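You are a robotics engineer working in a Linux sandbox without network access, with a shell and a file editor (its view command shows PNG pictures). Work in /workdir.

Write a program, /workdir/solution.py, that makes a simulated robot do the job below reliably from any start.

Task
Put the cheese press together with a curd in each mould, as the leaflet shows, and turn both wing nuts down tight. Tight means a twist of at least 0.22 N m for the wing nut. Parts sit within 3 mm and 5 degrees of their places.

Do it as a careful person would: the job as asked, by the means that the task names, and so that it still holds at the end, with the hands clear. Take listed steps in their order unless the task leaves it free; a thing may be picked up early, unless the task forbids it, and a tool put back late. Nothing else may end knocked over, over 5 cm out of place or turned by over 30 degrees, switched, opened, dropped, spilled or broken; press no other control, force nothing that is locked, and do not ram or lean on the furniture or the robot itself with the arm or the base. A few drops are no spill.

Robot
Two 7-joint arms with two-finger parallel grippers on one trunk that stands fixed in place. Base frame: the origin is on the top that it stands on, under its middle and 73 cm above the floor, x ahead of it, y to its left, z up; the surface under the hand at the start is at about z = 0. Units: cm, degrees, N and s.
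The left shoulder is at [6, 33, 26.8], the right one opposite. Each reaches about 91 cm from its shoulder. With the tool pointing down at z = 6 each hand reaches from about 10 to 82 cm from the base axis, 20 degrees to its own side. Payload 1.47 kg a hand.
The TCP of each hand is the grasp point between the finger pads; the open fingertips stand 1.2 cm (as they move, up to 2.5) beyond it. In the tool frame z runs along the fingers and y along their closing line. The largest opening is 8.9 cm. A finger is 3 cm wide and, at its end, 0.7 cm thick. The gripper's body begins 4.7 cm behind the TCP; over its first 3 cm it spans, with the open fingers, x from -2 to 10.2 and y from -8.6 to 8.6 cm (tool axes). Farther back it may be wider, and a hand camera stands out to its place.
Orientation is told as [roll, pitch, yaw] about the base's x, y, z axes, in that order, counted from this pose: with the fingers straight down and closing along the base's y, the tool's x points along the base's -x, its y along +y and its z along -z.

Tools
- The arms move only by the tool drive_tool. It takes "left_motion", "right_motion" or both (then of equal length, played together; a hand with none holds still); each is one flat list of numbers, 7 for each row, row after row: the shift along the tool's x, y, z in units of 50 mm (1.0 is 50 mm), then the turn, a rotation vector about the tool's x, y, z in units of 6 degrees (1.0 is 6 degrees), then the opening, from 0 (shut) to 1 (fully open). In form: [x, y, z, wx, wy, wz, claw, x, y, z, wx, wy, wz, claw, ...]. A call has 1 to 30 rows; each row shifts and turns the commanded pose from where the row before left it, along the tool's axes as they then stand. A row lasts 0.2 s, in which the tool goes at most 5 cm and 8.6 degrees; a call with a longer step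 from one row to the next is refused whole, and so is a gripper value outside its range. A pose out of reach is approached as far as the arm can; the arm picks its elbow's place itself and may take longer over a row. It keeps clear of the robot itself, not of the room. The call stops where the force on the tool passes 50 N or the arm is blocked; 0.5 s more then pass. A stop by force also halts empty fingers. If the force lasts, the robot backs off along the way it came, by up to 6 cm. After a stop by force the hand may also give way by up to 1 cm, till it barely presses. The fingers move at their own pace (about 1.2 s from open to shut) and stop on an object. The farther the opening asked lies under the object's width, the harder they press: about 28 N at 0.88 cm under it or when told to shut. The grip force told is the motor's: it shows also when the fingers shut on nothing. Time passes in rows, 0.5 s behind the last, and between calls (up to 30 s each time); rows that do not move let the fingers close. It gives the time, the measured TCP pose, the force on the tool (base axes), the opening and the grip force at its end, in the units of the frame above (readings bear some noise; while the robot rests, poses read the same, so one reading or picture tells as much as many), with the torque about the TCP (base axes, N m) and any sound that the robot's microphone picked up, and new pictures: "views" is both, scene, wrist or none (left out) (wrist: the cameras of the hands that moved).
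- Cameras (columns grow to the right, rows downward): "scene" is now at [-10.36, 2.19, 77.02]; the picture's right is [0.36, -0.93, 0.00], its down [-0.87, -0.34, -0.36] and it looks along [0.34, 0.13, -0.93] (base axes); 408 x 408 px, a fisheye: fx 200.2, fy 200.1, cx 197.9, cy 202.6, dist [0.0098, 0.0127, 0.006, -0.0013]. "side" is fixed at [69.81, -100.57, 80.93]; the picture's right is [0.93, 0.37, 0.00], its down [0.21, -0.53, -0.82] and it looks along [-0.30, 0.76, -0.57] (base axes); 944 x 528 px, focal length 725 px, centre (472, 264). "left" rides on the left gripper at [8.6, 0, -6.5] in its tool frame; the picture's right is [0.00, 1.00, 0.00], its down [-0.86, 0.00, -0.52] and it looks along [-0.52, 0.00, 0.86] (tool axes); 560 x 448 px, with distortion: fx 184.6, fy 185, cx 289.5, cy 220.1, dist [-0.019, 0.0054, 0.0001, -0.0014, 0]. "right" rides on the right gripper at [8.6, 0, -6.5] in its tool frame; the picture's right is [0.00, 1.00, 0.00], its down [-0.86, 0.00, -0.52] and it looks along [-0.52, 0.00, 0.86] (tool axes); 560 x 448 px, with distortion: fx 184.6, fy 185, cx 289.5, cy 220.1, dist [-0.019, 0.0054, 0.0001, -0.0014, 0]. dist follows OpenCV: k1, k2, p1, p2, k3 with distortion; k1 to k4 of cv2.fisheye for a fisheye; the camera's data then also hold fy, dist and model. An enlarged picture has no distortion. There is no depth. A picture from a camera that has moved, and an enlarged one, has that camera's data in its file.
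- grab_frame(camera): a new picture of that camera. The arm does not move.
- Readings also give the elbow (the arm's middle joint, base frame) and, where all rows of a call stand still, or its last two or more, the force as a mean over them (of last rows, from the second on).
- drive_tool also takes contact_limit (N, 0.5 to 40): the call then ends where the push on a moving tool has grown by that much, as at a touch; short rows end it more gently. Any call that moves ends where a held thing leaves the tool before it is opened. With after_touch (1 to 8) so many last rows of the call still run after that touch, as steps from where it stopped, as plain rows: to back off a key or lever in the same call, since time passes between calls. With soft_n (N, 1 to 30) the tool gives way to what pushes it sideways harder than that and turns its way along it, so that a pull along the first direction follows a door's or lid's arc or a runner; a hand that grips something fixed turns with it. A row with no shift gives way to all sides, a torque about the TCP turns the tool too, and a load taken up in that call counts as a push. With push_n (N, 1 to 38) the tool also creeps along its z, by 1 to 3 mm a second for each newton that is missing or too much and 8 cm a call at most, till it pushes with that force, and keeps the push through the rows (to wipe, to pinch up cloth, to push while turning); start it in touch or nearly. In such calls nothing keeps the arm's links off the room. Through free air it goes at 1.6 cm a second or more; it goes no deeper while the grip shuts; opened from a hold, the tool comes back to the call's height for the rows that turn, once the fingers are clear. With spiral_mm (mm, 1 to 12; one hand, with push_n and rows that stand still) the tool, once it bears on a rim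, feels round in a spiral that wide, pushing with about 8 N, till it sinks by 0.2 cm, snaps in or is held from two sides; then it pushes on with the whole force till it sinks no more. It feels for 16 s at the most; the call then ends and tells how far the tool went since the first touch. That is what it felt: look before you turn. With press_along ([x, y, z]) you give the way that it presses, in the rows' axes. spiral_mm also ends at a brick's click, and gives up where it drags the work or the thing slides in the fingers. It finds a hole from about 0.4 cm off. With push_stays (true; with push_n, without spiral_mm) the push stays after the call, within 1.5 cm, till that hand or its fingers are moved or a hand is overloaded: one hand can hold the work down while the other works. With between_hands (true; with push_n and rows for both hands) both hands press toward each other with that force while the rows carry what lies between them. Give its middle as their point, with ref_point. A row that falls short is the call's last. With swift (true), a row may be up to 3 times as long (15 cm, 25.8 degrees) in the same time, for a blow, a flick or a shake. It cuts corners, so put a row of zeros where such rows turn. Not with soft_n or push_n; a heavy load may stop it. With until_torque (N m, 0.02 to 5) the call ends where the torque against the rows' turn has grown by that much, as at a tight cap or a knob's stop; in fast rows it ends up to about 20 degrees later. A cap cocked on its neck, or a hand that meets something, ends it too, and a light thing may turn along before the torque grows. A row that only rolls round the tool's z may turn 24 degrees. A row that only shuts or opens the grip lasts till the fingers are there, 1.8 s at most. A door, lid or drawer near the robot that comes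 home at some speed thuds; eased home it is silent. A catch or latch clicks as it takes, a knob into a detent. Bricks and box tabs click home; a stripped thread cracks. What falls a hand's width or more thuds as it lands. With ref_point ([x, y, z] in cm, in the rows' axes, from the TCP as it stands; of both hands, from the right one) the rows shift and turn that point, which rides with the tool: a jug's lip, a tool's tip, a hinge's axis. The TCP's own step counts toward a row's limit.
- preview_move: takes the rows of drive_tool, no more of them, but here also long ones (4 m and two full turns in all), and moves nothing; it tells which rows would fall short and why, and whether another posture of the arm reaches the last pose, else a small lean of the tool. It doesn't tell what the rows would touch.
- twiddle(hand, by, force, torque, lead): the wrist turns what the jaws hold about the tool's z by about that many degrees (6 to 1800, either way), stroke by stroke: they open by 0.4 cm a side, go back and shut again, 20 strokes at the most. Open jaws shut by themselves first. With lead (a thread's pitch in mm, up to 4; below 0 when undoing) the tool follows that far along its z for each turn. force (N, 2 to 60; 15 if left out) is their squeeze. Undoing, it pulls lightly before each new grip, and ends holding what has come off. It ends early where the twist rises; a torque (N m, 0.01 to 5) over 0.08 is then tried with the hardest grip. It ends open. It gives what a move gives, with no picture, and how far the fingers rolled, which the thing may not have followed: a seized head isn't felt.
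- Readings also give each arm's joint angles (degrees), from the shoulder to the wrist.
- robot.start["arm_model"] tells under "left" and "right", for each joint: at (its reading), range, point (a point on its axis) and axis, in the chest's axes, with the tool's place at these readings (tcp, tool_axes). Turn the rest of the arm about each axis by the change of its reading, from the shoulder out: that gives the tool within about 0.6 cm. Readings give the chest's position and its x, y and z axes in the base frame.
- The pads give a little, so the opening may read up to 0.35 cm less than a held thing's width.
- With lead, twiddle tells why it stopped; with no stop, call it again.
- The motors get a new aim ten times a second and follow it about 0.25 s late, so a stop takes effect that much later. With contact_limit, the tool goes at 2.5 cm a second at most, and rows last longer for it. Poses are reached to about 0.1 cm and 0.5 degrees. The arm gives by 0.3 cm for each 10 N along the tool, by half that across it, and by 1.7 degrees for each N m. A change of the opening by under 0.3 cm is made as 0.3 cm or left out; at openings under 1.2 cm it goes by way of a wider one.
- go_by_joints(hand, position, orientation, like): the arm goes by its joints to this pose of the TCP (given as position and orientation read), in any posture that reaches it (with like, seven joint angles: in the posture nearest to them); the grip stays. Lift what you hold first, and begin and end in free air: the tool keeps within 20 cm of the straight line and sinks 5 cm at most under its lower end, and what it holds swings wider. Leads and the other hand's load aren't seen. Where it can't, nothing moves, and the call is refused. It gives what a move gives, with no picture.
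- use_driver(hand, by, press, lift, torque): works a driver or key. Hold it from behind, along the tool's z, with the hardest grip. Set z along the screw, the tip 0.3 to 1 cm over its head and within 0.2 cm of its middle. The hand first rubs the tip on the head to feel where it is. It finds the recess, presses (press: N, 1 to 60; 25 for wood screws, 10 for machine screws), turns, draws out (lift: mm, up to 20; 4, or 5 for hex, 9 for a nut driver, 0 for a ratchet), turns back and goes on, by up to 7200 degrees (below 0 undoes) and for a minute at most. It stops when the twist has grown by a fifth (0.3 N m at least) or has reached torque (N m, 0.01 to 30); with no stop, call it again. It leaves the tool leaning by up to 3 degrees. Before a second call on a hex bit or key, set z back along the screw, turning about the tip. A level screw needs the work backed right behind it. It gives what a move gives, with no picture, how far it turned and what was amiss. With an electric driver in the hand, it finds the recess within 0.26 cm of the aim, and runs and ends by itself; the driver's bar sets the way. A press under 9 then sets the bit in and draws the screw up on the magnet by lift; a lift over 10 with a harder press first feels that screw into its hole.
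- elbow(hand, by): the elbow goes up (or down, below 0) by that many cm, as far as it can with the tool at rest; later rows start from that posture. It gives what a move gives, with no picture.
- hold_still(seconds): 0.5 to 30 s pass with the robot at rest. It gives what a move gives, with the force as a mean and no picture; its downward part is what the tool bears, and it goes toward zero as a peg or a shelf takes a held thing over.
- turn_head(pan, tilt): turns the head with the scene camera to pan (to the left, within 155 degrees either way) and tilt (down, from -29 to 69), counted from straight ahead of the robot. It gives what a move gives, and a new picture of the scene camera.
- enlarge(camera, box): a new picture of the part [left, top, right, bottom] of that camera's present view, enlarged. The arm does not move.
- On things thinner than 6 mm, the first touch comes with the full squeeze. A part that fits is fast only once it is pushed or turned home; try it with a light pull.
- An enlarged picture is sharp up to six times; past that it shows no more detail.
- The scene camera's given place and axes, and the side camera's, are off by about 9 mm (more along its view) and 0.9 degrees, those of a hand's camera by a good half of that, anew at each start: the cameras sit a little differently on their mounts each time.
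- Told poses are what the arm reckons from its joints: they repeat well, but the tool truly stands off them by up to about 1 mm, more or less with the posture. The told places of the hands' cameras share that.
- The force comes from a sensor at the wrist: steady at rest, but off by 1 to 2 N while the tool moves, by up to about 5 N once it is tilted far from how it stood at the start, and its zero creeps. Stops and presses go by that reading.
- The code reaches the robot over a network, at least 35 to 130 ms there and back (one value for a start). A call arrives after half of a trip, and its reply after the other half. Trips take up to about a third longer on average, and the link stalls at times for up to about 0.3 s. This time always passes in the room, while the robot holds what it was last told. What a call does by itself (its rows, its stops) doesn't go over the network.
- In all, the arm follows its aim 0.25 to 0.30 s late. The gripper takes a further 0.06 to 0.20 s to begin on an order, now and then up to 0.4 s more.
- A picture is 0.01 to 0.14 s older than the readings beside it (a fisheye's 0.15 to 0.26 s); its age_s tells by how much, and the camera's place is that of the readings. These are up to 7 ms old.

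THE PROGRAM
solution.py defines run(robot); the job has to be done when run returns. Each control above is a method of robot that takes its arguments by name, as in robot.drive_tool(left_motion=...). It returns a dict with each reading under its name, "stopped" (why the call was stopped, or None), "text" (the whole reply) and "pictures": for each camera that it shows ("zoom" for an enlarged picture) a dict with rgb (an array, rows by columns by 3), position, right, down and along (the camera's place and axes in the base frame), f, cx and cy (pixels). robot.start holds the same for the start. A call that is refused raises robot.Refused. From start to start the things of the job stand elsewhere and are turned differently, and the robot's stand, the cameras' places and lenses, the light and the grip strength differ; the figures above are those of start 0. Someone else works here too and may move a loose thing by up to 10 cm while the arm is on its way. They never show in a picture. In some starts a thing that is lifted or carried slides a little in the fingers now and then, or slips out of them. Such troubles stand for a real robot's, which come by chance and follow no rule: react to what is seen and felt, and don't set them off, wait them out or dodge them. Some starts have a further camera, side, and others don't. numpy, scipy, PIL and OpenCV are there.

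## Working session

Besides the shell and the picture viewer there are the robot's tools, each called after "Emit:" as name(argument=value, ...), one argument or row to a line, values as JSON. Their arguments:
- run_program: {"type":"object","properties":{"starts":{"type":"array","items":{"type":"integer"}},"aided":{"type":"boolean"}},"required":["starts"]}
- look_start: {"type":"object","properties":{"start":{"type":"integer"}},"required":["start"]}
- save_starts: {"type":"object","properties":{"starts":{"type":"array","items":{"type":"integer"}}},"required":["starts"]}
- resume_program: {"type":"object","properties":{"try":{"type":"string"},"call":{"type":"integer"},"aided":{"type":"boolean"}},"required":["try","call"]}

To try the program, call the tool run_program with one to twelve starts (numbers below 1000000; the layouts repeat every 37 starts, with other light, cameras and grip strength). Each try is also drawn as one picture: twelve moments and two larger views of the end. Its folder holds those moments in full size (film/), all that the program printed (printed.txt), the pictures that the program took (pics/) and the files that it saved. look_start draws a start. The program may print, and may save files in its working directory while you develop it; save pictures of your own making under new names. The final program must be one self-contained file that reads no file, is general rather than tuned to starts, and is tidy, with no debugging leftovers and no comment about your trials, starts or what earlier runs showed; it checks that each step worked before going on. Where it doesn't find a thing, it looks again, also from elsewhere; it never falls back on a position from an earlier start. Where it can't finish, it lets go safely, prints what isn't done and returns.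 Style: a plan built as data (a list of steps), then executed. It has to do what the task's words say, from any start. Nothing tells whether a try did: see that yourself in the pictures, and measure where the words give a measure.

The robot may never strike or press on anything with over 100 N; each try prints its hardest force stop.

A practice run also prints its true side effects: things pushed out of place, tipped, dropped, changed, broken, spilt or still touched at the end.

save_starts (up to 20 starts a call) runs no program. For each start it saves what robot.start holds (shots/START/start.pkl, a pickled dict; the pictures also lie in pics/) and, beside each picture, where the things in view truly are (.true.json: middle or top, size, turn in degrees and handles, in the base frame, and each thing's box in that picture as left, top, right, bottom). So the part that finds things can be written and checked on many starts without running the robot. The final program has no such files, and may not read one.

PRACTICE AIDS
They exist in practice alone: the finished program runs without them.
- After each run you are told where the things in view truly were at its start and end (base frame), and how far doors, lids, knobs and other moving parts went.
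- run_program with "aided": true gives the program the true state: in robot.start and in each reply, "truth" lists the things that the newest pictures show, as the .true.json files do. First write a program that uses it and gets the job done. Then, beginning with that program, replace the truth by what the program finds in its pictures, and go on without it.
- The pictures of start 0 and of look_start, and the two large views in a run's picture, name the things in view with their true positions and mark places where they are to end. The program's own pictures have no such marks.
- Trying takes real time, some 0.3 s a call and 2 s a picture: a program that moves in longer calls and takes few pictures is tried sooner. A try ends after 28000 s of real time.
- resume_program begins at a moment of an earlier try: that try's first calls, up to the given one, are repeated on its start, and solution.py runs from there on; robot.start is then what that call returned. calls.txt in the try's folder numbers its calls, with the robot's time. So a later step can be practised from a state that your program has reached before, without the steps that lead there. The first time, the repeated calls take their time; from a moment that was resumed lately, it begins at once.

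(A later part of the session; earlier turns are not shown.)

```bash
cd /workdir; ls; wc -l src/* dev/*; cat dev/r2.py; cat dev/r1.py; cat dev/hooks.py
```

```text
dev
pics
runs
shots
solution.py
src
start0
tmp
   186 src/a_geometry.py
   159 src/b_kit.py
   156 src/c_fit.py
   222 src/d_find.py
   166 src/e_arm.py
   189 src/f_grasp.py
   464 src/g_work.py
    21 src/h_plan.py
     1 dev/build.sh
    22 dev/cal0.py
    44 dev/cal1.py
    31 dev/col.py
     8 dev/data.py
    20 dev/det.py
    20 dev/devcam.py
    30 dev/dims.py
    40 dev/e1.py
    41 dev/e2.py
    39 dev/e3.py
    58 dev/explib.py
    51 dev/hooks.py
     2 dev/lg.sh
    31 dev/m2.py
     7 dev/m3.py
    26 dev/m4.py
    55 dev/meas.py
    11 dev/mont.py
    22 dev/off.py
    10 dev/offs.py
    11 dev/ov.py
    10 dev/ovs.py
    20 dev/plan_test.py
    18 dev/r1.py
    20 dev/r2.py
     7 dev/truth.py
  2218 total
def snap(arm,frame,tag):
    v=arm.picture(carry(frame,box((-3,3),(-3,3),(-1.5,3)).corners));cv2.imwrite(f'sn_{tag}.jpg',v.rgb[...,::-1]);return v
def rd(arm,tag):
    note(tag,arm.pose[:3,3],round(arm.coordinates(arm.pose)[5],1),'F',arm.read('force'),'M',arm.link.reply[arm.name+'_moment'],arm.read('opening'),arm.read('finger_force'),[l for l in arm.link.reply['text'].split('\n') if 'sound' in l or 'hear' in l])
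def run(robot):
    global _W
    robot=Counted(robot);d=find_state(robot)
    _W=w=restore(robot,d)
    try:
        st=on_rods("nut 1",NUT,RODS[0],ROD_TOP-0.3)
        note([(t.pose[:3,3],t.pose[:3,2],t.pose[:3,0]) for t in w.bench.loose(NUT)])
        for k in range(4):
            ly=[t for t in w.bench.loose(NUT) if lean(t.pose)>20]
            if not ly: break
            t=w.rearrange(ly,w.seat(st))
            arm=min(w.arms,key=lambda a:np.linalg.norm(a.aim[:3,3]-t.middle))
            w.refit(t,w.close_look(arm,(NUT.shape,t.pose)),(0.5,0.5,0.05,2,2,10),0.6)
            dump(w,f'n{k}')
    except Exception: note(traceback.format_exc()[-700:])
    note('real',time.time()-_T0)
def run(robot):
    global _W
    robot=Counted(robot);d=find_state(robot)
    _W=w=restore(robot,d) if d else Worker(robot)
    try:
        if not d: w.get_bearings();dump(w,'00')
        bad=0
        while bad<4:
            w.adopt(PLAN)
            todo=[(i,s) for i,s in enumerate(PLAN,1) if s.name not in w.built]
            if not todo: break
            i,s=todo[0]
            try:
                w.place(s);truth_of(w,w.built[s.name]);dump(w,f'{i:02d}')
            except Trouble as t:
                bad+=1;note('TROUBLE',t);w.recover(t)
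    except Exception: note(traceback.format_exc()[-700:])
    note('real',time.time()-_T0)


# ---- dev hooks
import pickle, time, traceback, os
np.set_printoptions(precision=2,suppress=True,linewidth=250)
_F=None;_T0=time.time();_W=None;_N=[0]
def note(*a):
    global _F
    if _F is None:_F=open('out.txt','w')
    c=_W.link.reply['clock'] if _W else 0
    print(f'{c:6.1f} #{_N[0]}',*[f'{x:.2f}' if isinstance(x,(float,np.floating)) else x for x in a],file=_F,flush=True)
def DEBUG(kind,rated,g): note('  detect',kind.name,' '.join(f'({f.trust:.2f} m{m:.2f} n{f.count} {f.pose[:3,3].round().astype(int)} {lean(f.pose):.0f})' for f,(_,m) in list(zip(rated,g))[:4]))
_S={}
def SHOW(view,kind,fr):
    im=_S.get(id(view))
    if im is None or im[0] is not view: _S.clear();im=_S[id(view)]=(view,view.rgb[...,::-1].copy(),_N[0])
    sh=kind.shape;P=carry(fr,sh.outline(carry(inverse(fr),view.eye)));ok=view.open_to(P,[(sh,fr,-.03)])
    for u in view.project(P[ok])[0]: cv2.circle(im[1],tuple(np.round(u*16).astype(int).tolist()),14,(255,0,255),-1,cv2.LINE_AA,4)
    cv2.imwrite(f'ov_{im[2]:04d}.jpg',im[1])
_TRUTH={}
def truth_of(w,thing):
    T=[t for t in _TRUTH.get('now',[]) if np.linalg.norm(np.array(t['centre'])-thing.middle)<1.5 and t['name'].split()[-1][:4] in thing.kind.name+' round']
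    note('  truth',thing.middle,[(t['name'],t['centre'],t['foot_top_z'],t['tilt'],t['yaw']) for t in T])
class Counted:
    def __init__(s,r): s._r=r;s.start=r.start;s.Refused=r.Refused
    def __getattr__(s,k):
        f=getattr(s._r,k)
        def g(**kw):
            _N[0]+=1;r=f(**kw)
            if r.get('truth'): _TRUTH['now']=r['truth']['things'] if isinstance(r['truth'],dict) else r['truth']
            if k=='preview_move' and 'fall short' in r['text']: note('  preview',r['text'][:150].replace('\n',' '))
            elif k not in('preview_move','enlarge') and r.get('stopped'): note('  stop',r['stopped'][:70])
            return r
        return g
KINDS={k.name:k for k in(BASE,*PARTS)}
def dump(w,tag):
    b=w.bench
    pickle.dump(dict(call=_N[0],tag=tag,key=KEY(w.link.reply),mat=b.mat.pose,things=[(t.kind.name,t.pose,t.placed) for t in b.things],built={k:b.things.index(t) for k,t in w.built.items()},
        arms=[dict(correction=a.correction,bias=a.bias,aim=a.aim,claw=a.claw,lens={**a.lens,'rgb':np.zeros(a.lens['rgb'].shape[:2]+(0,),np.uint8)}) for a in w.arms]),open(f'state_{tag}.pkl','wb'))
    note('=====',tag)
def KEY(r): return np.r_[r['left_joint angles'],r['right_joint angles'],r['left_position'],r['right_position'],r['clock']/10]
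def find_state(robot):
    import glob
    if robot.start['clock']<1: return None
    best=min(((np.abs(d['key']-KEY(robot.start)).max(),i,d) for i,f in enumerate(sorted(glob.glob('/workdir/runs/*/state_*.pkl'))[::-1][:400]) for d in [pickle.load(open(f,'rb'))] if 'key' in d),key=lambda e:e[:2])
    note('resume',best[0],best[2]['tag']);return best[2]
def restore(robot,d):
    robot.start=dict(robot.start);robot.start['pictures']={n:a['lens'] for n,a in zip(('left','right'),d['arms'])}
    robot.start['pictures']={n:{**p,'rgb':np.zeros(p['rgb'].shape[:2]+(3,),np.uint8)} for n,p in robot.start['pictures'].items()};w=Worker(robot);w.bench=Bench(d['mat']);w.bench.things=[Thing(KINDS[n],p,pl) for n,p,pl in d['things']];w.built={k:w.bench.things[i] for k,i in d['built'].items()}
    for a,x in zip(w.arms,d['arms']): a.__dict__.update(x)
    _N[0]=d['call'];return w
```

```bash
cd /workdir; cat src/a_geometry.py src/b_kit.py
```

```text
"""Puts the cheese press together as its leaflet shows and turns both wing nuts down tight.

Units are cm, degrees and N. A pose is a 4 x 4 matrix in the robot's base frame.
"""
import contextlib
import functools
import heapq
import itertools
from dataclasses import dataclass, replace

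import cv2
import numpy as np
from scipy import ndimage
from scipy.optimize import least_squares
from scipy.spatial import ConvexHull
from scipy.spatial.distance import cdist
from scipy.spatial.transform import Rotation

# ---------------------------------------------------------------- geometry

X, Y, Z = np.eye(3)


def turn(vector):
    """Rotation matrix (or matrices) of a rotation vector in degrees."""
    return Rotation.from_rotvec(vector, degrees=True).as_matrix()


def turn_vector(matrix):
    return Rotation.from_matrix(matrix).as_rotvec(degrees=True)


def pose(place=(0, 0, 0), axes=np.eye(3)):
    result = np.eye(4)
    result[:3, :3], result[:3, 3] = axes, place
    return result


def spin(vector):
    return pose(axes=turn(vector))


def inverse(frame):
    return pose(-frame[:3, :3].T @ frame[:3, 3], frame[:3, :3].T)


def carry(frame, points):
    return np.asarray(points) @ frame[:3, :3].T + frame[:3, 3]


def unit(vectors):
    return vectors / np.maximum(np.linalg.norm(vectors, axis=-1, keepdims=True), 1e-12)


def wrap(angle):
    return (angle + 180) % 360 - 180


def heading(vector):
    return np.degrees(np.arctan2(vector[1], vector[0]))


def swing(start, end):
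    """Rotation vector of the shortest turn that takes one direction to another."""
    axis = np.cross(start, end)
    return unit(axis) * np.degrees(np.arctan2(np.linalg.norm(axis), np.dot(start, end)))


def lean(frame):
    """Angle between a frame's z and the vertical."""
    return np.degrees(np.arccos(np.clip(frame[2, 2], -1, 1)))


def differences(frames):
    """Shift and turn from each pose to the next, in the axes of the former."""
    steps = np.linalg.inv(frames[:-1]) @ frames[1:]
    return np.c_[steps[:, :3, 3], turn_vector(steps[:, :3, :3])]


class Convex:
    """The convex hull of some corners, less some convex holes."""

    def __init__(self, corners, holes=()):
        self.corners, self.holes = np.asarray(corners, float), holes
        planes = np.unique(ConvexHull(self.corners).equations.round(6), axis=0)
        self.normals, self.offsets = planes[:, :3].T, planes[:, 3]

    def distance(self, points):
        gap = (points @ self.normals + self.offsets).max(-1)
        for hole in self.holes:
            gap = np.maximum(gap, -hole.distance(points))
        return gap

    def span(self, points, rays, grow):
        """How far along each ray it enters and leaves the hull."""
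        height = points @ self.normals + self.offsets - grow
        slope = rays @ self.normals
        slope[np.abs(slope) < 1e-9] = 1e-9
        crossing = -height / slope
        return (np.maximum(np.where(slope < 0, crossing, -1e9).max(1), 0),
                np.minimum(np.where(slope > 0, crossing, 1e9).min(1), 1))

    def hides(self, points, eye, grow):
        rays = eye - points
        enter, leave = self.span(points, rays, grow)
        hidden = leave > enter
        for hole in self.holes:
            hole_enter, hole_leave = hole.span(points, rays, -grow)
            hidden &= (hole_enter > enter) | (hole_leave < leave)
        return hidden


def box(xs, ys, zs, holes=()):
    return Convex(list(itertools.product(xs, ys, zs)), holes)


def circle(radius, z, x=0.0, count=24):
    angle = np.arange(count + 1) * 2 * np.pi / count
    return np.c_[x + radius * np.cos(angle), radius * np.sin(angle), np.full(count + 1, z)]


def drum(radius, low, high, x=0.0, holes=()):
    return Convex(np.r_[circle(radius, low, x), circle(radius, high, x)], holes)


def rectangle(half_x, half_y, z, x=0.0):
    return np.array([[x + a * half_x, b * half_y, z] for a, b in ((1, 1), (-1, 1), (-1, -1), (1, -1), (1, 1))])


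class Shape:
    """A rigid thing: its solids, and the edges that show in a picture.

    paths are polylines, rings are (radius, z, x) and walls are upright cylinders (radius, low, high, x).
    """

    def __init__(self, solids, paths=(), rings=(), walls=(), step=0.5):
        self.solids, self.step = solids, step
        points, tangents, radii = [np.zeros((0, 3))], [np.zeros((0, 3))], []

        def add_line(start, end, radius):
            count = max(1, round(np.linalg.norm(end - start) / step))
            points.append(start + np.outer((np.arange(count) + 0.5) / count, end - start))
            tangents.append(np.tile(unit(end - start), (count, 1)))
            radii.extend([radius] * count)

        for path in paths:
            for start, end in zip(path, path[1:]):
                add_line(start, end, 0)
        for radius, z, x in rings:
            ring = circle(radius, z, x, max(16, round(2 * np.pi * radius / step)))[:-1]
            points.append(ring)
            tangents.append(unit(np.cross(Z, ring - x * X)))
            radii.extend([0] * len(ring))
        for radius, low, high, x in walls:
            for side in (-1, 1):
                add_line(np.array([x, 0, low]), np.array([x, 0, high]), side * radius)
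        self.points, self.tangents, self.radii = np.vstack(points), np.vstack(tangents), np.array(radii)
        self.corners = np.vstack([solid.corners for solid in solids])
        self.middle = (self.corners.min(0) + self.corners.max(0)) / 2
        self.reach = np.linalg.norm(self.corners - self.middle, axis=1).max()

    def outline(self, eye):
        """The edge points, with those of the walls put on their silhouettes as seen from eye."""
        toward = (eye - self.points) * [1, 1, 0]
        share = np.clip(self.radii / np.maximum(np.linalg.norm(toward, axis=1), 1e-6), -1, 1)[:, None]
        toward = unit(toward)
        return self.points + self.radii[:, None] * (share * toward + np.sqrt(1 - share ** 2) * np.cross(Z, toward))

    def distance(self, points):
        return np.min([solid.distance(points) for solid in self.solids], axis=0)

    def hides(self, points, eye, grow):
        return np.any([solid.hides(points, eye, grow) for solid in self.solids], axis=0)

    def layer(self, inner, outer, count):
        """Points that lie between two distances from the surface."""
        low, high = self.corners.min(0) - outer, self.corners.max(0) + outer
        points = np.random.default_rng(0).uniform(low, high, (60000, 3))
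        gap = self.distance(points)
        return points[(gap > inner) & (gap < outer)][:count]

    def probes(self):
        """A few points within the shape, a few just outside it, and a few on its edges."""
        edges = self.points[self.radii == 0]
        return self.layer(-1.0, -0.03, 90), self.layer(0.5, 1.1, 90), edges[::max(1, len(edges) // 50)]


# ---------------------------------------------------------------- the kit and the hand
# A part's origin is the middle of its underside; its x runs along its length.

RODS, MOULDS = (-14.2, 14.2), (0.0, -6.7, 6.7)
BASE_TOP, RECESS_FLOOR, ROD_TOP = 2.55, 2.1, 18.45
FLOOR = 0.4             # thickness of the pan's and the moulds' floors
MAT_HALF, MAT_TOP = (43, 16), 1.0
DOWN = np.diag([-1.0, 1.0, -1.0])
FULL_OPENING = 8.9


def slab(half_x, half_y, height, holes=()):
    return box((-half_x, half_x), (-half_y, half_y), (0, height), holes)


def base_shape():
    recess = box((-11.9, 11.9), (-5.17, 5.17), (RECESS_FLOOR, 4))
    return Shape([slab(16.5, 6.5, BASE_TOP, [recess]), *(drum(0.4, BASE_TOP, ROD_TOP - 0.1, x) for x in RODS)],
                 [rectangle(16.5, 6.5, BASE_TOP), rectangle(16.5, 6.5, 0), rectangle(11.9, 5.17, BASE_TOP)],
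                 [(radius, z, x) for x in RODS for radius, z in ((0.3, ROD_TOP), (0.4, ROD_TOP - 0.15))],
                 [(0.4, 8, ROD_TOP - 0.15, x) for x in RODS])


def pan_shape():
    return Shape([slab(11.75, 5, 2, [box((-11.45, 11.45), (-4.7, 4.7), (FLOOR, 3))])],
                 [rectangle(11.75, 5, 2), rectangle(11.75, 5, 0), rectangle(11.45, 4.7, 2)])


def holder_shape():
    tabs = (-10.68, 10.68)
    return Shape([slab(11.25, 4.5, 1, [drum(3, -1, 2, x) for x in MOULDS]),
                  *(box((x - 0.45, x + 0.45), (-2.5, 2.5), (1, 3.4)) for x in tabs)],
                 [rectangle(11.25, 4.5, 1), rectangle(11.25, 4.5, 0), *(rectangle(0.4, 2.45, 3.3, x) for x in tabs)],
                 [(3, z, x) for x in MOULDS for z in (0, 1)])


def bar_shape(half_width, height, holes):
    return Shape([slab(16, half_width, height, [drum(radius, -1, height + 1, x) for radius, x in holes])],
                 [rectangle(16, half_width, z) for z in (0, height)],
                 [(radius, z, x) for radius, x in holes for z in (0, height)])


def tube_shape(radius, bore, height, floor=-1.0, step=0.4):
    rings = [(radius, 0, 0), (radius, height, 0), (bore, height, 0)] + [(bore, 0, 0)] * (floor < 0)
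    return Shape([drum(radius, 0, height, 0, [drum(bore, floor, height + 1)])], [], rings,
                 [(radius, 0, height, 0)], step)


def curd_shape(flattened=1.0):
    rings = [circle(radius, z, count=32) * [1, flattened, 1] for radius, z in ((2, 0.02), (2.35, 0.4), (2.35, 3.8), (2, 4.18))]
    return Shape([Convex(np.vstack(rings))], rings, [], [(2.35 * flattened, 0.4, 3.8, 0)], 0.4)


def plunger_shape():
    return Shape([drum(2.45, 0, 1.4), Convex(np.r_[circle(0.8, 1.4), circle(0.8, 6.8), circle(0.5, 7.2)])], [],
                 [(2.45, 0.1, 0), (2.45, 1.4, 0), (0.8, 6.8, 0), (0.5, 7.2, 0)],
                 [(2.45, 0.1, 1.4, 0), (0.8, 2.2, 6.8, 0)], 0.4)


def nut_shape():
    wing = np.array([(0.75, 0.24), (1.81, 0.52), (2.3, 1.32), (2.2, 2.2), (1.51, 2.28), (0.75, 1.28)])
    faces = [[np.c_[side * wing[:, 0], np.full(6, y), wing[:, 1]] for y in (-0.13, 0.13)] for side in (-1, 1)]
    return Shape([drum(0.86, 0, 1.23, 0, [drum(0.41, -1, 2)]), *(Convex(np.vstack(pair)) for pair in faces)],
                 faces[0] + faces[1], [(radius, z, 0) for radius in (0.86, 0.41) for z in (0, 1.23)],
                 [(0.86, 0, 1.23, 0)], 0.2)


@dataclass(frozen=True)
class Pinch:
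    """A place to take a part by. Unless frame turns it, the hand comes from above and closes along the part's y."""
    middle: tuple
    width: float
    depths: tuple                       # how far past the middle the fingertips may go, best first
    pitches: tuple = (0,)               # how far the hand may lean about the closing line
    frame: tuple = (0, 0, 0)
    squeeze: float = 1.0                # how far under the width the fingers are told to close


@dataclass(frozen=True, eq=False)
class Kind:
    name: str
    shape: Shape
    colour: str = ""
    count: int = 1
    pinches: tuple = ()
    round: bool = False                 # the same however it is turned about its z
    flips: bool = False                 # the same upside down
    drop: float = 0.0                   # how far above its seat it may be let go
    squeezed: Shape = None              # its shape between the fingers, if it is soft


ANY_PITCH = (0, 15, 30, 45, 57)
LENGTHWISE, ENDWISE = (0, 0, 90), (90, 0, 0)
MAT = Kind("mat", Shape([slab(*MAT_HALF, MAT_TOP)], [rectangle(*MAT_HALF, MAT_TOP)], step=1.0))
BASE = Kind("base", base_shape(), "brown")
PAN = Kind("pan", pan_shape(), "blue", 1, (Pinch((0, 4.85, 1.4), 0.3, (0.75, 0.4)),), drop=0.4)
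HOLDER = Kind("mould holder", holder_shape(), "pale", 1,
              (Pinch((0, 0, 0.6), 8.0, (0.3,), frame=LENGTHWISE), Pinch((3.35, 0, 0.6), 1.3, (0.3,), frame=LENGTHWISE)))
MOULD = Kind("mould", tube_shape(2.9, 2.6, 6.5, FLOOR), "grey", 3,
             (Pinch((0, 0, 4.8), 5.8, (1.2, 0.5), ANY_PITCH), Pinch((0, 0, 2.5), 5.8, (0.8,), (90, 135))), True)
CURD = Kind("curd", curd_shape(), "cream", 3, (Pinch((0, 0, 3.2), 4.7, (0.5,), ANY_PITCH, squeeze=0.65),),
            True, True, 3.9, curd_shape(0.91))
PLUNGER = Kind("plunger", plunger_shape(), "pale", 3, (Pinch((0, 0, 5.5), 1.6, (1.0, 0.4), ANY_PITCH),), True)
SPACER = Kind("spacer", tube_shape(1.0, 0.45, 8), "red", 2,
              (Pinch((0, 0, 7), 2.0, (0.9, 0.3), ANY_PITCH), Pinch((0, 0, 4.5), 2.0, (0.7, 0.3), (33, 45, 57, 90))),
              True, True, 3.6)
GUIDE_BAR = Kind("guide bar", bar_shape(2.0, 1.4, [(0.47, x) for x in RODS] + [(0.95, x) for x in MOULDS]), "pale", 1,
                 (Pinch((0, 0, 0.7), 4.0, (0.45, 0.0, -0.2)),), flips=True)
PRESS_BAR = Kind("press bar", bar_shape(1.6, 1.8, [(0.47, x) for x in RODS]), "dark", 1,
                 (Pinch((0, 0, 0.9), 3.2, (0.6, 0.1, -0.2)),), flips=True)
WASHER = Kind("washer", tube_shape(1.4, 0.45, 0.5, step=0.25), "grey", 2,
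              (Pinch((0, 0, 0.25), 2.8, (0.5, 0.13), (0, 15)),), True, True, 0.9)
NUT = Kind("wing nut", nut_shape(), "brass", 2,
           (Pinch((0, 0, 1.4), 4.6, (0.9, 0.6, 0.4), (0, 32, 90), LENGTHWISE),
            Pinch((0, 0, 1.14), 2.28, (0.68, 0.5), (0, 8), ENDWISE)))
PARTS = (PAN, HOLDER, GUIDE_BAR, PRESS_BAR, MOULD, CURD, PLUNGER, SPACER, NUT, WASHER)

# To keep clear of: the robot's columns, the idle hand, and the leaflet on its stand (in the mat's frame).
COLUMN = Kind("column", Shape([drum(6.8, 0, 22)]))
IDLE_HAND = Kind("hand", Shape([drum(12, -3, 35)]))
LEAFLET = Kind("leaflet", Shape([Convex([(x, y, z) for x in (-20, 24) for y, z in ((-17.3, 0), (-40, 0), (-32.7, 27))])]))

CAMERA = pose((8.6, 0, -6.5), turn(Y * -31.13) @ turn(Z * 90))


def fingertip(opening):
    """How far beyond the TCP the fingers end; they swing on links."""
    return np.sqrt(5.5 ** 2 - (opening / 2 - 0.9) ** 2) - 3.0


def block_surface(near, far, step):
    """Points all over the block between two rectangles (x from, x to, y from, y to, z)."""
    sizes = np.maximum(near[1] - near[0], far[1] - far[0]), max(near[3] - near[2], far[3] - far[2]), near[4] - far[4]
    grid = np.array(list(itertools.product(*(np.linspace(0, 1, 1 + int(np.ceil(size / step))) for size in sizes))))
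    u, v, w = grid[((grid == 0) | (grid == 1)).any(1)].T
    x0, x1, y0, y1, z = (np.outer(1 - w, near) + np.outer(w, far)).T
    return np.c_[x0 + u * (x1 - x0), y0 + v * (y1 - y0), z]


@functools.cache
def hand_model(opening):
    """The gripper in its tool frame: its shape, points on it, and the room that each point needs."""
    pad, tip = opening / 2, fingertip(opening)
    elbow = 4.8 + 0.85 * pad
    finger = [((-1.5, 1.5, pad, pad + 0.65, tip), (-1.5, 1.5, pad, pad + 0.65, tip - 3.8), 0.5, 0.0),
              ((-1, 1, pad, pad + 1.25, tip - 1.4), (-1.3, 1.3, pad, pad + 1.6, tip - 4.3), 0.7, 0.1),
              ((-0.8, 0.8, pad, pad + 2, tip - 4), (-0.8, 0.8, 2, elbow, -6), 0.7, 0.3),
              ((-0.8, 0.8, 4, elbow, -6), (-0.8, 0.8, 4, 5, -9), 0.7, 0.3)]
    blocks = [(block_surface(near, far, step) * [1, side, 1], room) for near, far, step, room in finger
              for side in (-1, 1)]
    blocks += [(block_surface(near, far, 0.9), 0.4) for near, far in (
        ((-2, 2.7, -5.1, 5.1, -4.7), (-3.75, 3.75, -5.1, 5.1, -15)),
        ((-5.5, -3, -1.6, 1.6, -7.5), (-5.5, -3, -1.6, 1.6, -11.5)))]
    shape = Shape([Convex(points) for points, _ in blocks])
    blocks += [(block_surface((7.2, 10.9, -1.5, 1.5, -5.4), (3, 10.9, -1.5, 1.5, -12), 0.9), 0.4),
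               (np.outer(np.arange(-18, -29, -2), Z), 5.5)]
    return shape, np.vstack([points for points, _ in blocks]), np.concatenate([[room] * len(p) for p, room in blocks])
```

```bash
cd /workdir; cat src/c_fit.py src/d_find.py
```

```text
# ---------------------------------------------------------------- pictures

class View:
    """An undistorted picture, its camera, and the things known to stand in the way."""

    def __init__(self, picture, correction, side):
        left, _, right = np.linalg.svd(np.array([picture[k] for k in ("right", "down", "along")]).T)
        self.told = pose(picture["position"], left @ right)
        self.rgb, self.side = picture["rgb"], side
        self.focal, self.centre = picture["f"], np.array([picture["cx"], picture["cy"]]) - 0.5
        self.tone = cv2.GaussianBlur(np.sqrt(self.rgb.astype(np.float32) + 8), (0, 0), 0.7)
        self.tool, self.hand, self.shares = self.told @ inverse(CAMERA), [], None
        self.correct(correction)

    def correct(self, correction):
        self.frame = self.told @ correction
        self.eye = self.frame[:3, 3]

    def project(self, points):
        local = (points - self.eye) @ self.frame[:3, :3]
        depth = np.maximum(local[..., 2], 1e-3)
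        return local[..., :2] / depth[..., None] * self.focal + self.centre, depth

    def inside(self, pixels, margin=2):
        return ((pixels >= margin) & (pixels <= np.array(self.rgb.shape[1::-1]) - 1 - margin)).all(-1)

    def open_to(self, points, obstacles):
        """Which points are in the picture and hidden by none of the (shape, pose, growth) obstacles."""
        free = self.inside(self.project(points)[0])
        for shape, frame, grow in [*self.hand, *obstacles]:
            to_middle = carry(frame, shape.middle) - self.eye
            rays = unit(points - self.eye)
            near = free & (np.linalg.norm(np.cross(rays, to_middle), axis=1) < shape.reach + 0.5)
            if near.any():
                back = inverse(frame)
                free[near] = ~shape.hides(carry(back, points[near]), carry(back, self.eye), grow)
        return free

    def edges_across(self, pixels, normals, reach):
        """The three strongest edges within reach pixels of each point: offsets and strengths."""
        step = max(0.7, reach / 14)
        offsets = np.arange(-np.ceil(reach / step) - 2, np.ceil(reach / step) + 3) * step
        line = pixels[:, None] + offsets[:, None] * normals[:, None]
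        along = (normals[:, ::-1] * [1, -1])[:, None] * max(1.2, step)
        profile = sum(cv2.remap(self.tone, (line + k * along).astype(np.float32), None, cv2.INTER_LINEAR,
                                borderMode=cv2.BORDER_REPLICATE) for k in (-1, 0, 1)) / 3
        slope = np.linalg.norm(profile[:, 2:] - profile[:, :-2], axis=2)
        before, peak, after = slope[:, :-2], slope[:, 1:-1], slope[:, 2:]
        strength = np.where((peak > before) & (peak >= after), peak, 0)
        place = offsets[2:-2] + step * (after - before) / np.maximum(2 * (2 * peak - before - after), 1e-6)
        best = np.argsort(-strength, axis=1)[:, :3]
        return np.take_along_axis(place, best, 1), np.take_along_axis(strength, best, 1)


def match_edges(shape, frame, views, obstacles, reach):
    """For each visible edge point: it, the direction across its edge, the size of a pixel there, its say
    (less where edges crowd in the picture), and the distances to the picture's edges nearby with their strengths."""
    found = []
    for view in views:
        points = carry(frame, shape.outline(carry(inverse(frame), view.eye)))
        seen = view.open_to(points, [(shape, frame, -0.03), *obstacles])
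        if seen.sum() < 4:
            continue
        points, tangents = points[seen], shape.tangents[seen] @ frame[:3, :3].T
        pixels, depth = view.project(points)
        normals = unit(view.project(points + 0.01 * tangents)[0] - pixels)[:, ::-1] * [1, -1]
        size = depth / view.focal
        across = np.c_[normals, -((pixels - view.centre) * normals).sum(1) / view.focal] @ view.frame[:3, :3].T
        offsets, strengths = view.edges_across(pixels, normals, max(2.5, reach / np.median(size)))
        apart = cdist(pixels, pixels, "sqeuclidean") * (size[:, None] / (0.4 * shape.step)) ** 2
        say = 1.1 / np.exp(-0.5 * np.minimum(apart, 30, dtype=np.float32)).sum(1)
        found.append((points, across, size, say, offsets * size[:, None], strengths))
    return [np.concatenate(column) for column in zip(*found)]


@dataclass
class Fit:
    pose: np.ndarray
    support: float          # the share of the visible edges that were found
    count: int              # the number of visible edge points
    colour: float = 1.0     # the share of the visible surface that has the right colour

    @property
    def trust(self):
        return self.support * self.colour * min(1, self.count / 30)

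    @property
    def close_trust(self):
        """The same from close by, where the hand's shadow dulls the colours."""
        return self.support * self.colour ** 0.4 * min(1, self.count / 20)


def fit_edges(shape, frame, views, obstacles=(), play=(2, 2, 2, 20, 20, 20), axes=np.eye(3), reach=0.6):
    """Moves a shape until its edges lie on those of the pictures.

    play is how far it is expected to shift (cm) and turn (degrees) along and about axes.
    """
    start, basis = frame, np.kron(np.eye(2), axes)
    stiffness = basis @ np.diag(1 / np.r_[play[:3], np.radians(play[3:])] ** 2) @ basis.T
    support, count = 0.0, 0
    for width in [w for w in (2, 1.2, 0.8, 0.6, 0.4, 0.3) if w <= reach] + [0.2, 0.12]:
        matches = match_edges(shape, frame, views, obstacles, width)
        if not matches:
            return Fit(start, 0.0, 0)
        points, across, size, say, offsets, strengths = matches
        middle = carry(frame, shape.middle)
        slopes = np.c_[across, np.cross(points - middle, across)]
        gone = np.r_[middle - carry(start, shape.middle), np.radians(turn_vector(frame[:3, :3] @ start[:3, :3].T))]
        trust = strengths ** 2 / (strengths ** 2 + 0.35 ** 2)
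        step = np.zeros(6)
        for spread in np.linspace(0.6, 0.3, 6) * width:
            misses = offsets - (slopes @ step)[:, None]
            weights = trust * np.sqrt(strengths) * np.exp(-0.5 * (misses / np.hypot(spread, 0.5 * size)[:, None]) ** 2)
            weights = weights * (say / (weights.sum(1) + 0.3) / (0.06 ** 2 + (1.5 * size) ** 2))[:, None]
            step = np.linalg.solve(slopes.T * weights.sum(1) @ slopes + stiffness,
                                   slopes.T @ (weights * offsets).sum(1) - stiffness @ gone)
        frame = pose(middle + step[:3], turn(np.degrees(step[3:]))) @ pose(-middle) @ frame
        close = np.abs(offsets - (slopes @ step)[:, None]) < np.hypot(0.05, 0.8 * size)[:, None]
        support, count = np.average((trust * close).max(1), weights=say), round(say.sum())
    return Fit(frame, support, count)


def calibrate(views):
    """How a hand's camera truly sits on its mount, from the features that its pictures share."""
    sift, matcher = cv2.SIFT_create(900, contrastThreshold=0.008, enable_precise_upscale=True), cv2.BFMatcher()
    features = []
    for view in views:
        keys, descriptors = sift.detectAndCompute(cv2.cvtColor(view.rgb, cv2.COLOR_RGB2GRAY), None)
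        rays = np.c_[(np.array([key.pt for key in keys]) - view.centre) / view.focal, np.ones(len(keys))]
        above_hand = rays[:, 1] < 0.16
        features.append((unit(rays[above_hand]), descriptors[above_hand]))
    pairs = [(i, j, features[i][0][best.queryIdx], features[j][0][best.trainIdx])
             for i, j in itertools.combinations(range(len(views)), 2)
             for best, second in matcher.knnMatch(features[i][1], features[j][1], k=2)
             if best.distance < 0.75 * second.distance]
    if len(pairs) < 40:
        return np.eye(4)
    first, second, first_rays, second_rays = map(np.array, zip(*pairs))
    told = np.array([view.told for view in views])

    def misses(values, kept, spread):
        frames = told @ pose(values[:3], turn(values[3:]))
        baseline = frames[second, :3, 3] - frames[first, :3, 3]
        ray_a = np.einsum("nij,nj->ni", frames[first, :3, :3], first_rays)
        ray_b = np.einsum("nij,nj->ni", frames[second, :3, :3], second_rays)
        plane_a, plane_b = np.cross(baseline, ray_a), np.cross(baseline, ray_b)
        pixels = (plane_a * ray_b).sum(1) / np.sqrt((plane_a ** 2 + plane_b ** 2).sum(1)) * views[0].focal
        return np.r_[pixels[kept] / spread, values / 0.6]

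    values, everything = np.zeros(6), np.ones(len(pairs), bool)
    for limit in (10, 4, 2, 1.2):
        kept = np.abs(misses(values, everything, 1)[:-6]) < limit
        values = least_squares(misses, values, args=(kept, limit / 4), loss="cauchy").x
    return pose(values[:3], turn(values[3:]))


# ---------------------------------------------------------------- finding things

# Colours as seen beside the mat's green: log red/green, log blue/green and log brightness, with their spreads.
COLOURS = {"green": ((0, 0, 0), (0.08, 0.06, 0.4)),
           "table": ((0.57, -0.15, 0.28), (0.05, 0.07, 0.25)),
           "brown": ((0.63, -0.15, 0.08), (0.05, 0.07, 0.25)),
           "dark": ((0.58, -0.06, -0.3), (0.08, 0.07, 0.3)),
           "pale": ((0.47, -0.13, 0.55), (0.05, 0.06, 0.35)),
           "cream": ((0.36, 0.04, 0.75), (0.05, 0.05, 0.35)),
           "grey": ((0.33, 0.14, 0.6), (0.05, 0.05, 0.5)),
           "blue": ((0.1, 0.35, 0), (0.14, 0.11, 0.6)),
           "red": ((1.15, 0.03, -0.4), (0.27, 0.15, 0.5)),
           "brass": ((0.58, -0.7, 0.1), (0.13, 0.27, 0.7))}


@dataclass(eq=False)
class Thing:
    kind: Kind
    pose: np.ndarray
    placed: bool = False

    @property
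    def middle(self):
        return carry(self.pose, self.kind.shape.middle)

    def distance(self, points):
        return self.kind.shape.distance(carry(inverse(self.pose), points))


def as_obstacles(things):
    return [(thing.kind.shape, thing.pose, 0.08) for thing in things]


def is_green(rgb):
    red, green, blue = np.moveaxis(rgb.astype(np.float32), -1, 0)
    return (green > 1.18 * red + 2) & (green > 1.02 * blue)


def colour_shares(view):
    """For each colour, how surely each pixel has it; and under "edge", how surely an edge runs there."""
    if view.shares is None:
        rgb = cv2.GaussianBlur(view.rgb, (0, 0), 0.8).astype(np.float32)
        green = is_green(rgb)
        mat = np.median(rgb[green], axis=0) if green.mean() > 0.01 else rgb.mean() * np.array([0.5, 0.72, 0.6])
        logs = np.log((rgb + 4) / (mat + 4))
        features = np.stack([logs[..., 0] - logs[..., 1], logs[..., 2] - logs[..., 1], logs[..., 1]], -1)
        odds = {name: (1 + (((features - np.float32(mean)) / np.float32(spread)) ** 2).sum(-1) / 4) ** -3.5
                for name, (mean, spread) in COLOURS.items()}
        best = np.max(list(odds.values()), axis=0) + 1e-3
        view.shares = {name: (odds[name] / best).astype(np.float16) for name in odds}
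        slope = sum(cv2.Sobel(view.tone, cv2.CV_32F, *way) ** 2 for way in ((1, 0), (0, 1))).sum(-1)
        view.shares["edge"] = cv2.GaussianBlur(slope / (slope + 25), (0, 0), 1.0).astype(np.float16)
    return view.shares


def find_mat(views):
    """The pose of the mat, roughly, or None if the pictures do not show all of it."""
    grid = np.stack(np.meshgrid(np.arange(0, 85, 0.5), np.arange(-100, 100, 0.5), MAT_TOP, indexing="ij"), -1)[:, :, 0]
    green = np.any([is_green(cv2.remap(cv2.GaussianBlur(view.rgb, (0, 0), 1), np.float32(view.project(grid)[0]),
                                       None, cv2.INTER_LINEAR)) for view in views], axis=0)
    green = ndimage.binary_opening(green)
    labels, count = ndimage.label(ndimage.binary_dilation(green, iterations=8))
    if count == 0:
        return None
    green &= labels == 1 + np.argmax(ndimage.sum(green, labels, range(1, count + 1)))
    middle, sides, angle = cv2.minAreaRect(np.float32(grid[green][:, :2]))
    if np.abs(np.sort(sides)[::-1] / 2 - MAT_HALF).max() > 3:
        return None
    return pose((*middle, 0), turn(Z * ((angle + 90 * (sides[1] > sides[0])) % 180)))


def floor_under(mat, points):
    return MAT_TOP * (np.abs(carry(inverse(mat.pose), points)[..., :2]) < MAT_HALF).all(-1)


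class Hull:
    """A box of space that tells, for each colour, how well all pictures agree on that colour at each place."""

    CELL = 0.4

    def __init__(self, views, low, high, colours, things=()):
        self.low = np.asarray(low, float)
        axes = [np.arange(a, b, self.CELL, dtype=np.float32) for a, b in zip(low, high)]
        self.places = np.stack(np.meshgrid(*axes, indexing="ij"), -1)
        flat = self.places.reshape(len(axes[0]), -1, 3)
        colours = {*colours, "edge"}
        sums = {colour: np.zeros(flat.shape[:2], np.float32) for colour in colours}
        counts = np.full(flat.shape[:2], 0.7, np.float32)
        for view in views:
            pixels = np.float32(view.project(flat)[0])
            clear = np.ones(view.rgb.shape[:2], np.float32)
            for shape, frame, _ in [*view.hand, *as_obstacles(things)]:
                for solid in shape.solids:
                    outline = np.clip(view.project(carry(frame, solid.corners))[0], -3000, 3000)
                    cv2.fillConvexPoly(clear, cv2.convexHull(np.int32(outline)), 0.15 * (frame is not view.tool))
            counts += cv2.remap(clear, pixels, None, cv2.INTER_NEAREST)
            for colour in colours:
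                evidence = clear * np.log1p(8 * np.float32(colour_shares(view)[colour])) / np.log(9)
                sums[colour] += cv2.remap(np.float32(evidence), pixels, None, cv2.INTER_LINEAR)
        self.volumes = {colour: np.pad((sums[colour] / counts).reshape(self.places.shape[:3])[1:-1, 1:-1, :-1] ** 2,
                                       ((1, 1), (1, 1), (0, 1))) for colour in colours}
        for thing in things:
            self.carve(thing)

    def cells(self, points):
        return tuple(np.clip(np.rint((points[..., k] - self.low[k]) / self.CELL).astype(int), 0, size - 1)
                     for k, size in enumerate(self.places.shape[:3]))

    def carve(self, thing, colours=None):
        """Forgets what a thing accounts for."""
        corners = carry(thing.pose, thing.kind.shape.corners)
        low, high = self.cells(corners.min(0) - 0.6), self.cells(corners.max(0) + 0.6)
        region = tuple(slice(a, b + 1) for a, b in zip(low, high))
        taken = thing.distance(self.places[region]) < 0.5
        for colour in self.volumes.keys() - {"edge"} if colours is None else colours:
            self.volumes[colour][region][taken] = 0

    def guesses(self, kind, mat, random):
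        """Poses in which a part would fill its colour well: bred from many ways for it to stand or lie."""
        volume, shape = self.volumes[kind.colour], kind.shape
        inner, outer, rim = (points - shape.middle for points in shape.probes)
        edges = self.volumes["edge"] * ndimage.maximum_filter(volume, 3)
        radii = np.sqrt((inner ** 2).sum(1).mean() - (inner ** 2).mean(0)) + 0.3

        def spread(points, places, axes):
            return places[:, None] + points @ axes.transpose(0, 2, 1)

        def settle(places, axes, share):
            low = spread(rim, places, axes)
            height = (low[..., 2] - floor_under(mat, low)).min(1)
            return places - np.outer(height * ((random.random(len(places)) < share) | (height < 0)), Z)

        def merit(places, axes):
            return (volume[self.cells(spread(inner, places, axes))].mean(1)
                    - 0.8 * volume[self.cells(spread(outer, places, axes))].mean(1)
                    + 2 * edges[self.cells(spread(rim, places, axes))].mean(1))

        count = 5000
        weights = np.maximum(volume - ndimage.uniform_filter(volume, (25, 25, 1)), 0) ** 3 * ndimage.maximum_filter(edges, 5)
        weights = weights.ravel().astype(float) + 1e-15
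        seeds = self.places.reshape(-1, 3)[random.choice(len(weights), count, p=weights / weights.sum())]
        axes = (turn(np.outer(random.uniform(0, 360, count), Z))
                @ turn(np.outer(random.choice([0, 0, 0, 0, 20, -20, 90, 90, 110, 180], count), X)))
        places = settle(seeds - np.einsum("nij,nj->ni", axes, random.choice(inner, count)), axes, 0.7)
        merits = merit(places, axes)
        for step in (1.5, 1.2, 1.0, 0.8, 0.6, 0.5, 0.4, 0.3, 0.25, 0.2):
            order = np.argsort(-merits)
            niches = np.c_[np.floor(places[order] / 4), np.rint(axes[order, :, 2])]
            best = order[np.sort(np.unique(niches, axis=0, return_index=True)[1])[:round(10 + 40 * step)]]
            parents = np.repeat(best, 30)
            sway = random.normal(0, step, (len(parents), 3)) * (random.random((len(parents), 3)) < 0.4)
            new_axes = axes[parents] @ turn(np.degrees(sway / radii))
            new_places = settle(places[parents] + random.normal(0, step, (len(parents), 3)) * [0.7, 0.7, 0.4], new_axes, 0.5)
            places, axes = np.r_[places[best], new_places], np.r_[axes[best], new_axes]
            merits = np.r_[merits[best], merit(new_places, new_axes)]
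        chosen = []
        for k in np.argsort(-merits)[:400]:
            if merits[k] > max(0.06, 0.6 * merits.max()) and all(
                    np.linalg.norm(places[k] - places[j]) > 2 or abs(axes[k, :, 2] @ axes[j, :, 2] - 1) > 0.15 for j in chosen):
                chosen.append(k)
        return [(pose(places[k], axes[k]) @ pose(-shape.middle), merits[k]) for k in chosen[:6]]


def colour_match(kind, frame, views, obstacles):
    """The share of a part's visible surface that has its colour, if it stands so."""
    points, shares = carry(frame, kind.shape.probes[0]), [[0.5]]
    for view in views:
        columns, rows = np.rint(view.project(points[view.open_to(points, obstacles)])[0]).astype(int).T
        shares.append(np.sqrt(np.float32(colour_shares(view)[kind.colour][rows, columns])))
    return float(np.concatenate(shares).mean())


def tidy(kind, frame, mat):
    """A measured pose made exact: right way up if the part has no top, upright and resting if it nearly is."""
    middle = pose(kind.shape.middle)
    if kind.flips and lean(frame) > 90:
        frame = frame @ middle @ spin(X * 180) @ inverse(middle)
    if lean(frame) < 4 and abs(frame[2, 0]) * kind.shape.reach < 0.25:
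        frame = pose(carry(frame, kind.shape.middle), turn(swing(frame[:3, 2], Z)) @ frame[:3, :3]) @ inverse(middle)
    rim = carry(frame, np.r_[kind.shape.corners, kind.shape.probes[2]])
    height = (rim[:, 2] - floor_under(mat, rim)).min()
    return pose(-Z * height * (abs(height) < 0.35)) @ frame


def best_views(views, point):
    """The nearest pictures of a point, all by one hand: the two arms differ by a millimetre or two."""
    showing = sorted((view for view in views if view.inside(view.project(point)[0], 10)),
                     key=lambda view: np.linalg.norm(view.eye - point))
    by_hand = [[view for view in showing if view.side == side][:6] for side in (-1, 1)]
    return max(by_hand, key=lambda group: sum(1 / np.linalg.norm(view.eye - point) ** 2 for view in group))


def examine(kind, guess, views, others, **options):
    """Fits a part to the pictures near a guess, and checks its colour."""
    views = best_views(views, carry(guess, kind.shape.middle)) if len(views) > 1 else views
    obstacles = as_obstacles(others)
    fit = fit_edges(kind.shape, guess, views, obstacles, **options)
    return replace(fit, colour=colour_match(kind, fit.pose, views, obstacles))


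def detect(kind, count, hull, views, mat, known):
    """Up to count more things of a kind, besides the known ones."""
    random, found = np.random.default_rng(len(known)), []
    for _ in range(count + 3):
        guesses = hull.guesses(kind, mat, random)
        rated = [examine(kind, guess, views, known + found, reach=0.8) for guess, _ in guesses]
        DEBUG(kind, rated, guesses)  # dev
        before = len(found)
        for fit in sorted(rated, key=lambda fit: (0.3 - fit.trust) * fit.count):
            thing = Thing(kind, tidy(kind, fit.pose, mat))
            body = carry(thing.pose, kind.shape.probes[0])
            if (len(found) < count and fit.trust > 0.52
                    and all(np.mean(other.distance(body) < 0) < 0.1 for other in known + found)):
                found.append(thing)
                hull.carve(thing)
        if len(found) == count or not guesses:
            break
        if len(found) == before:
            hull.carve(Thing(kind, guesses[0][0]), [kind.colour])
    return found
```

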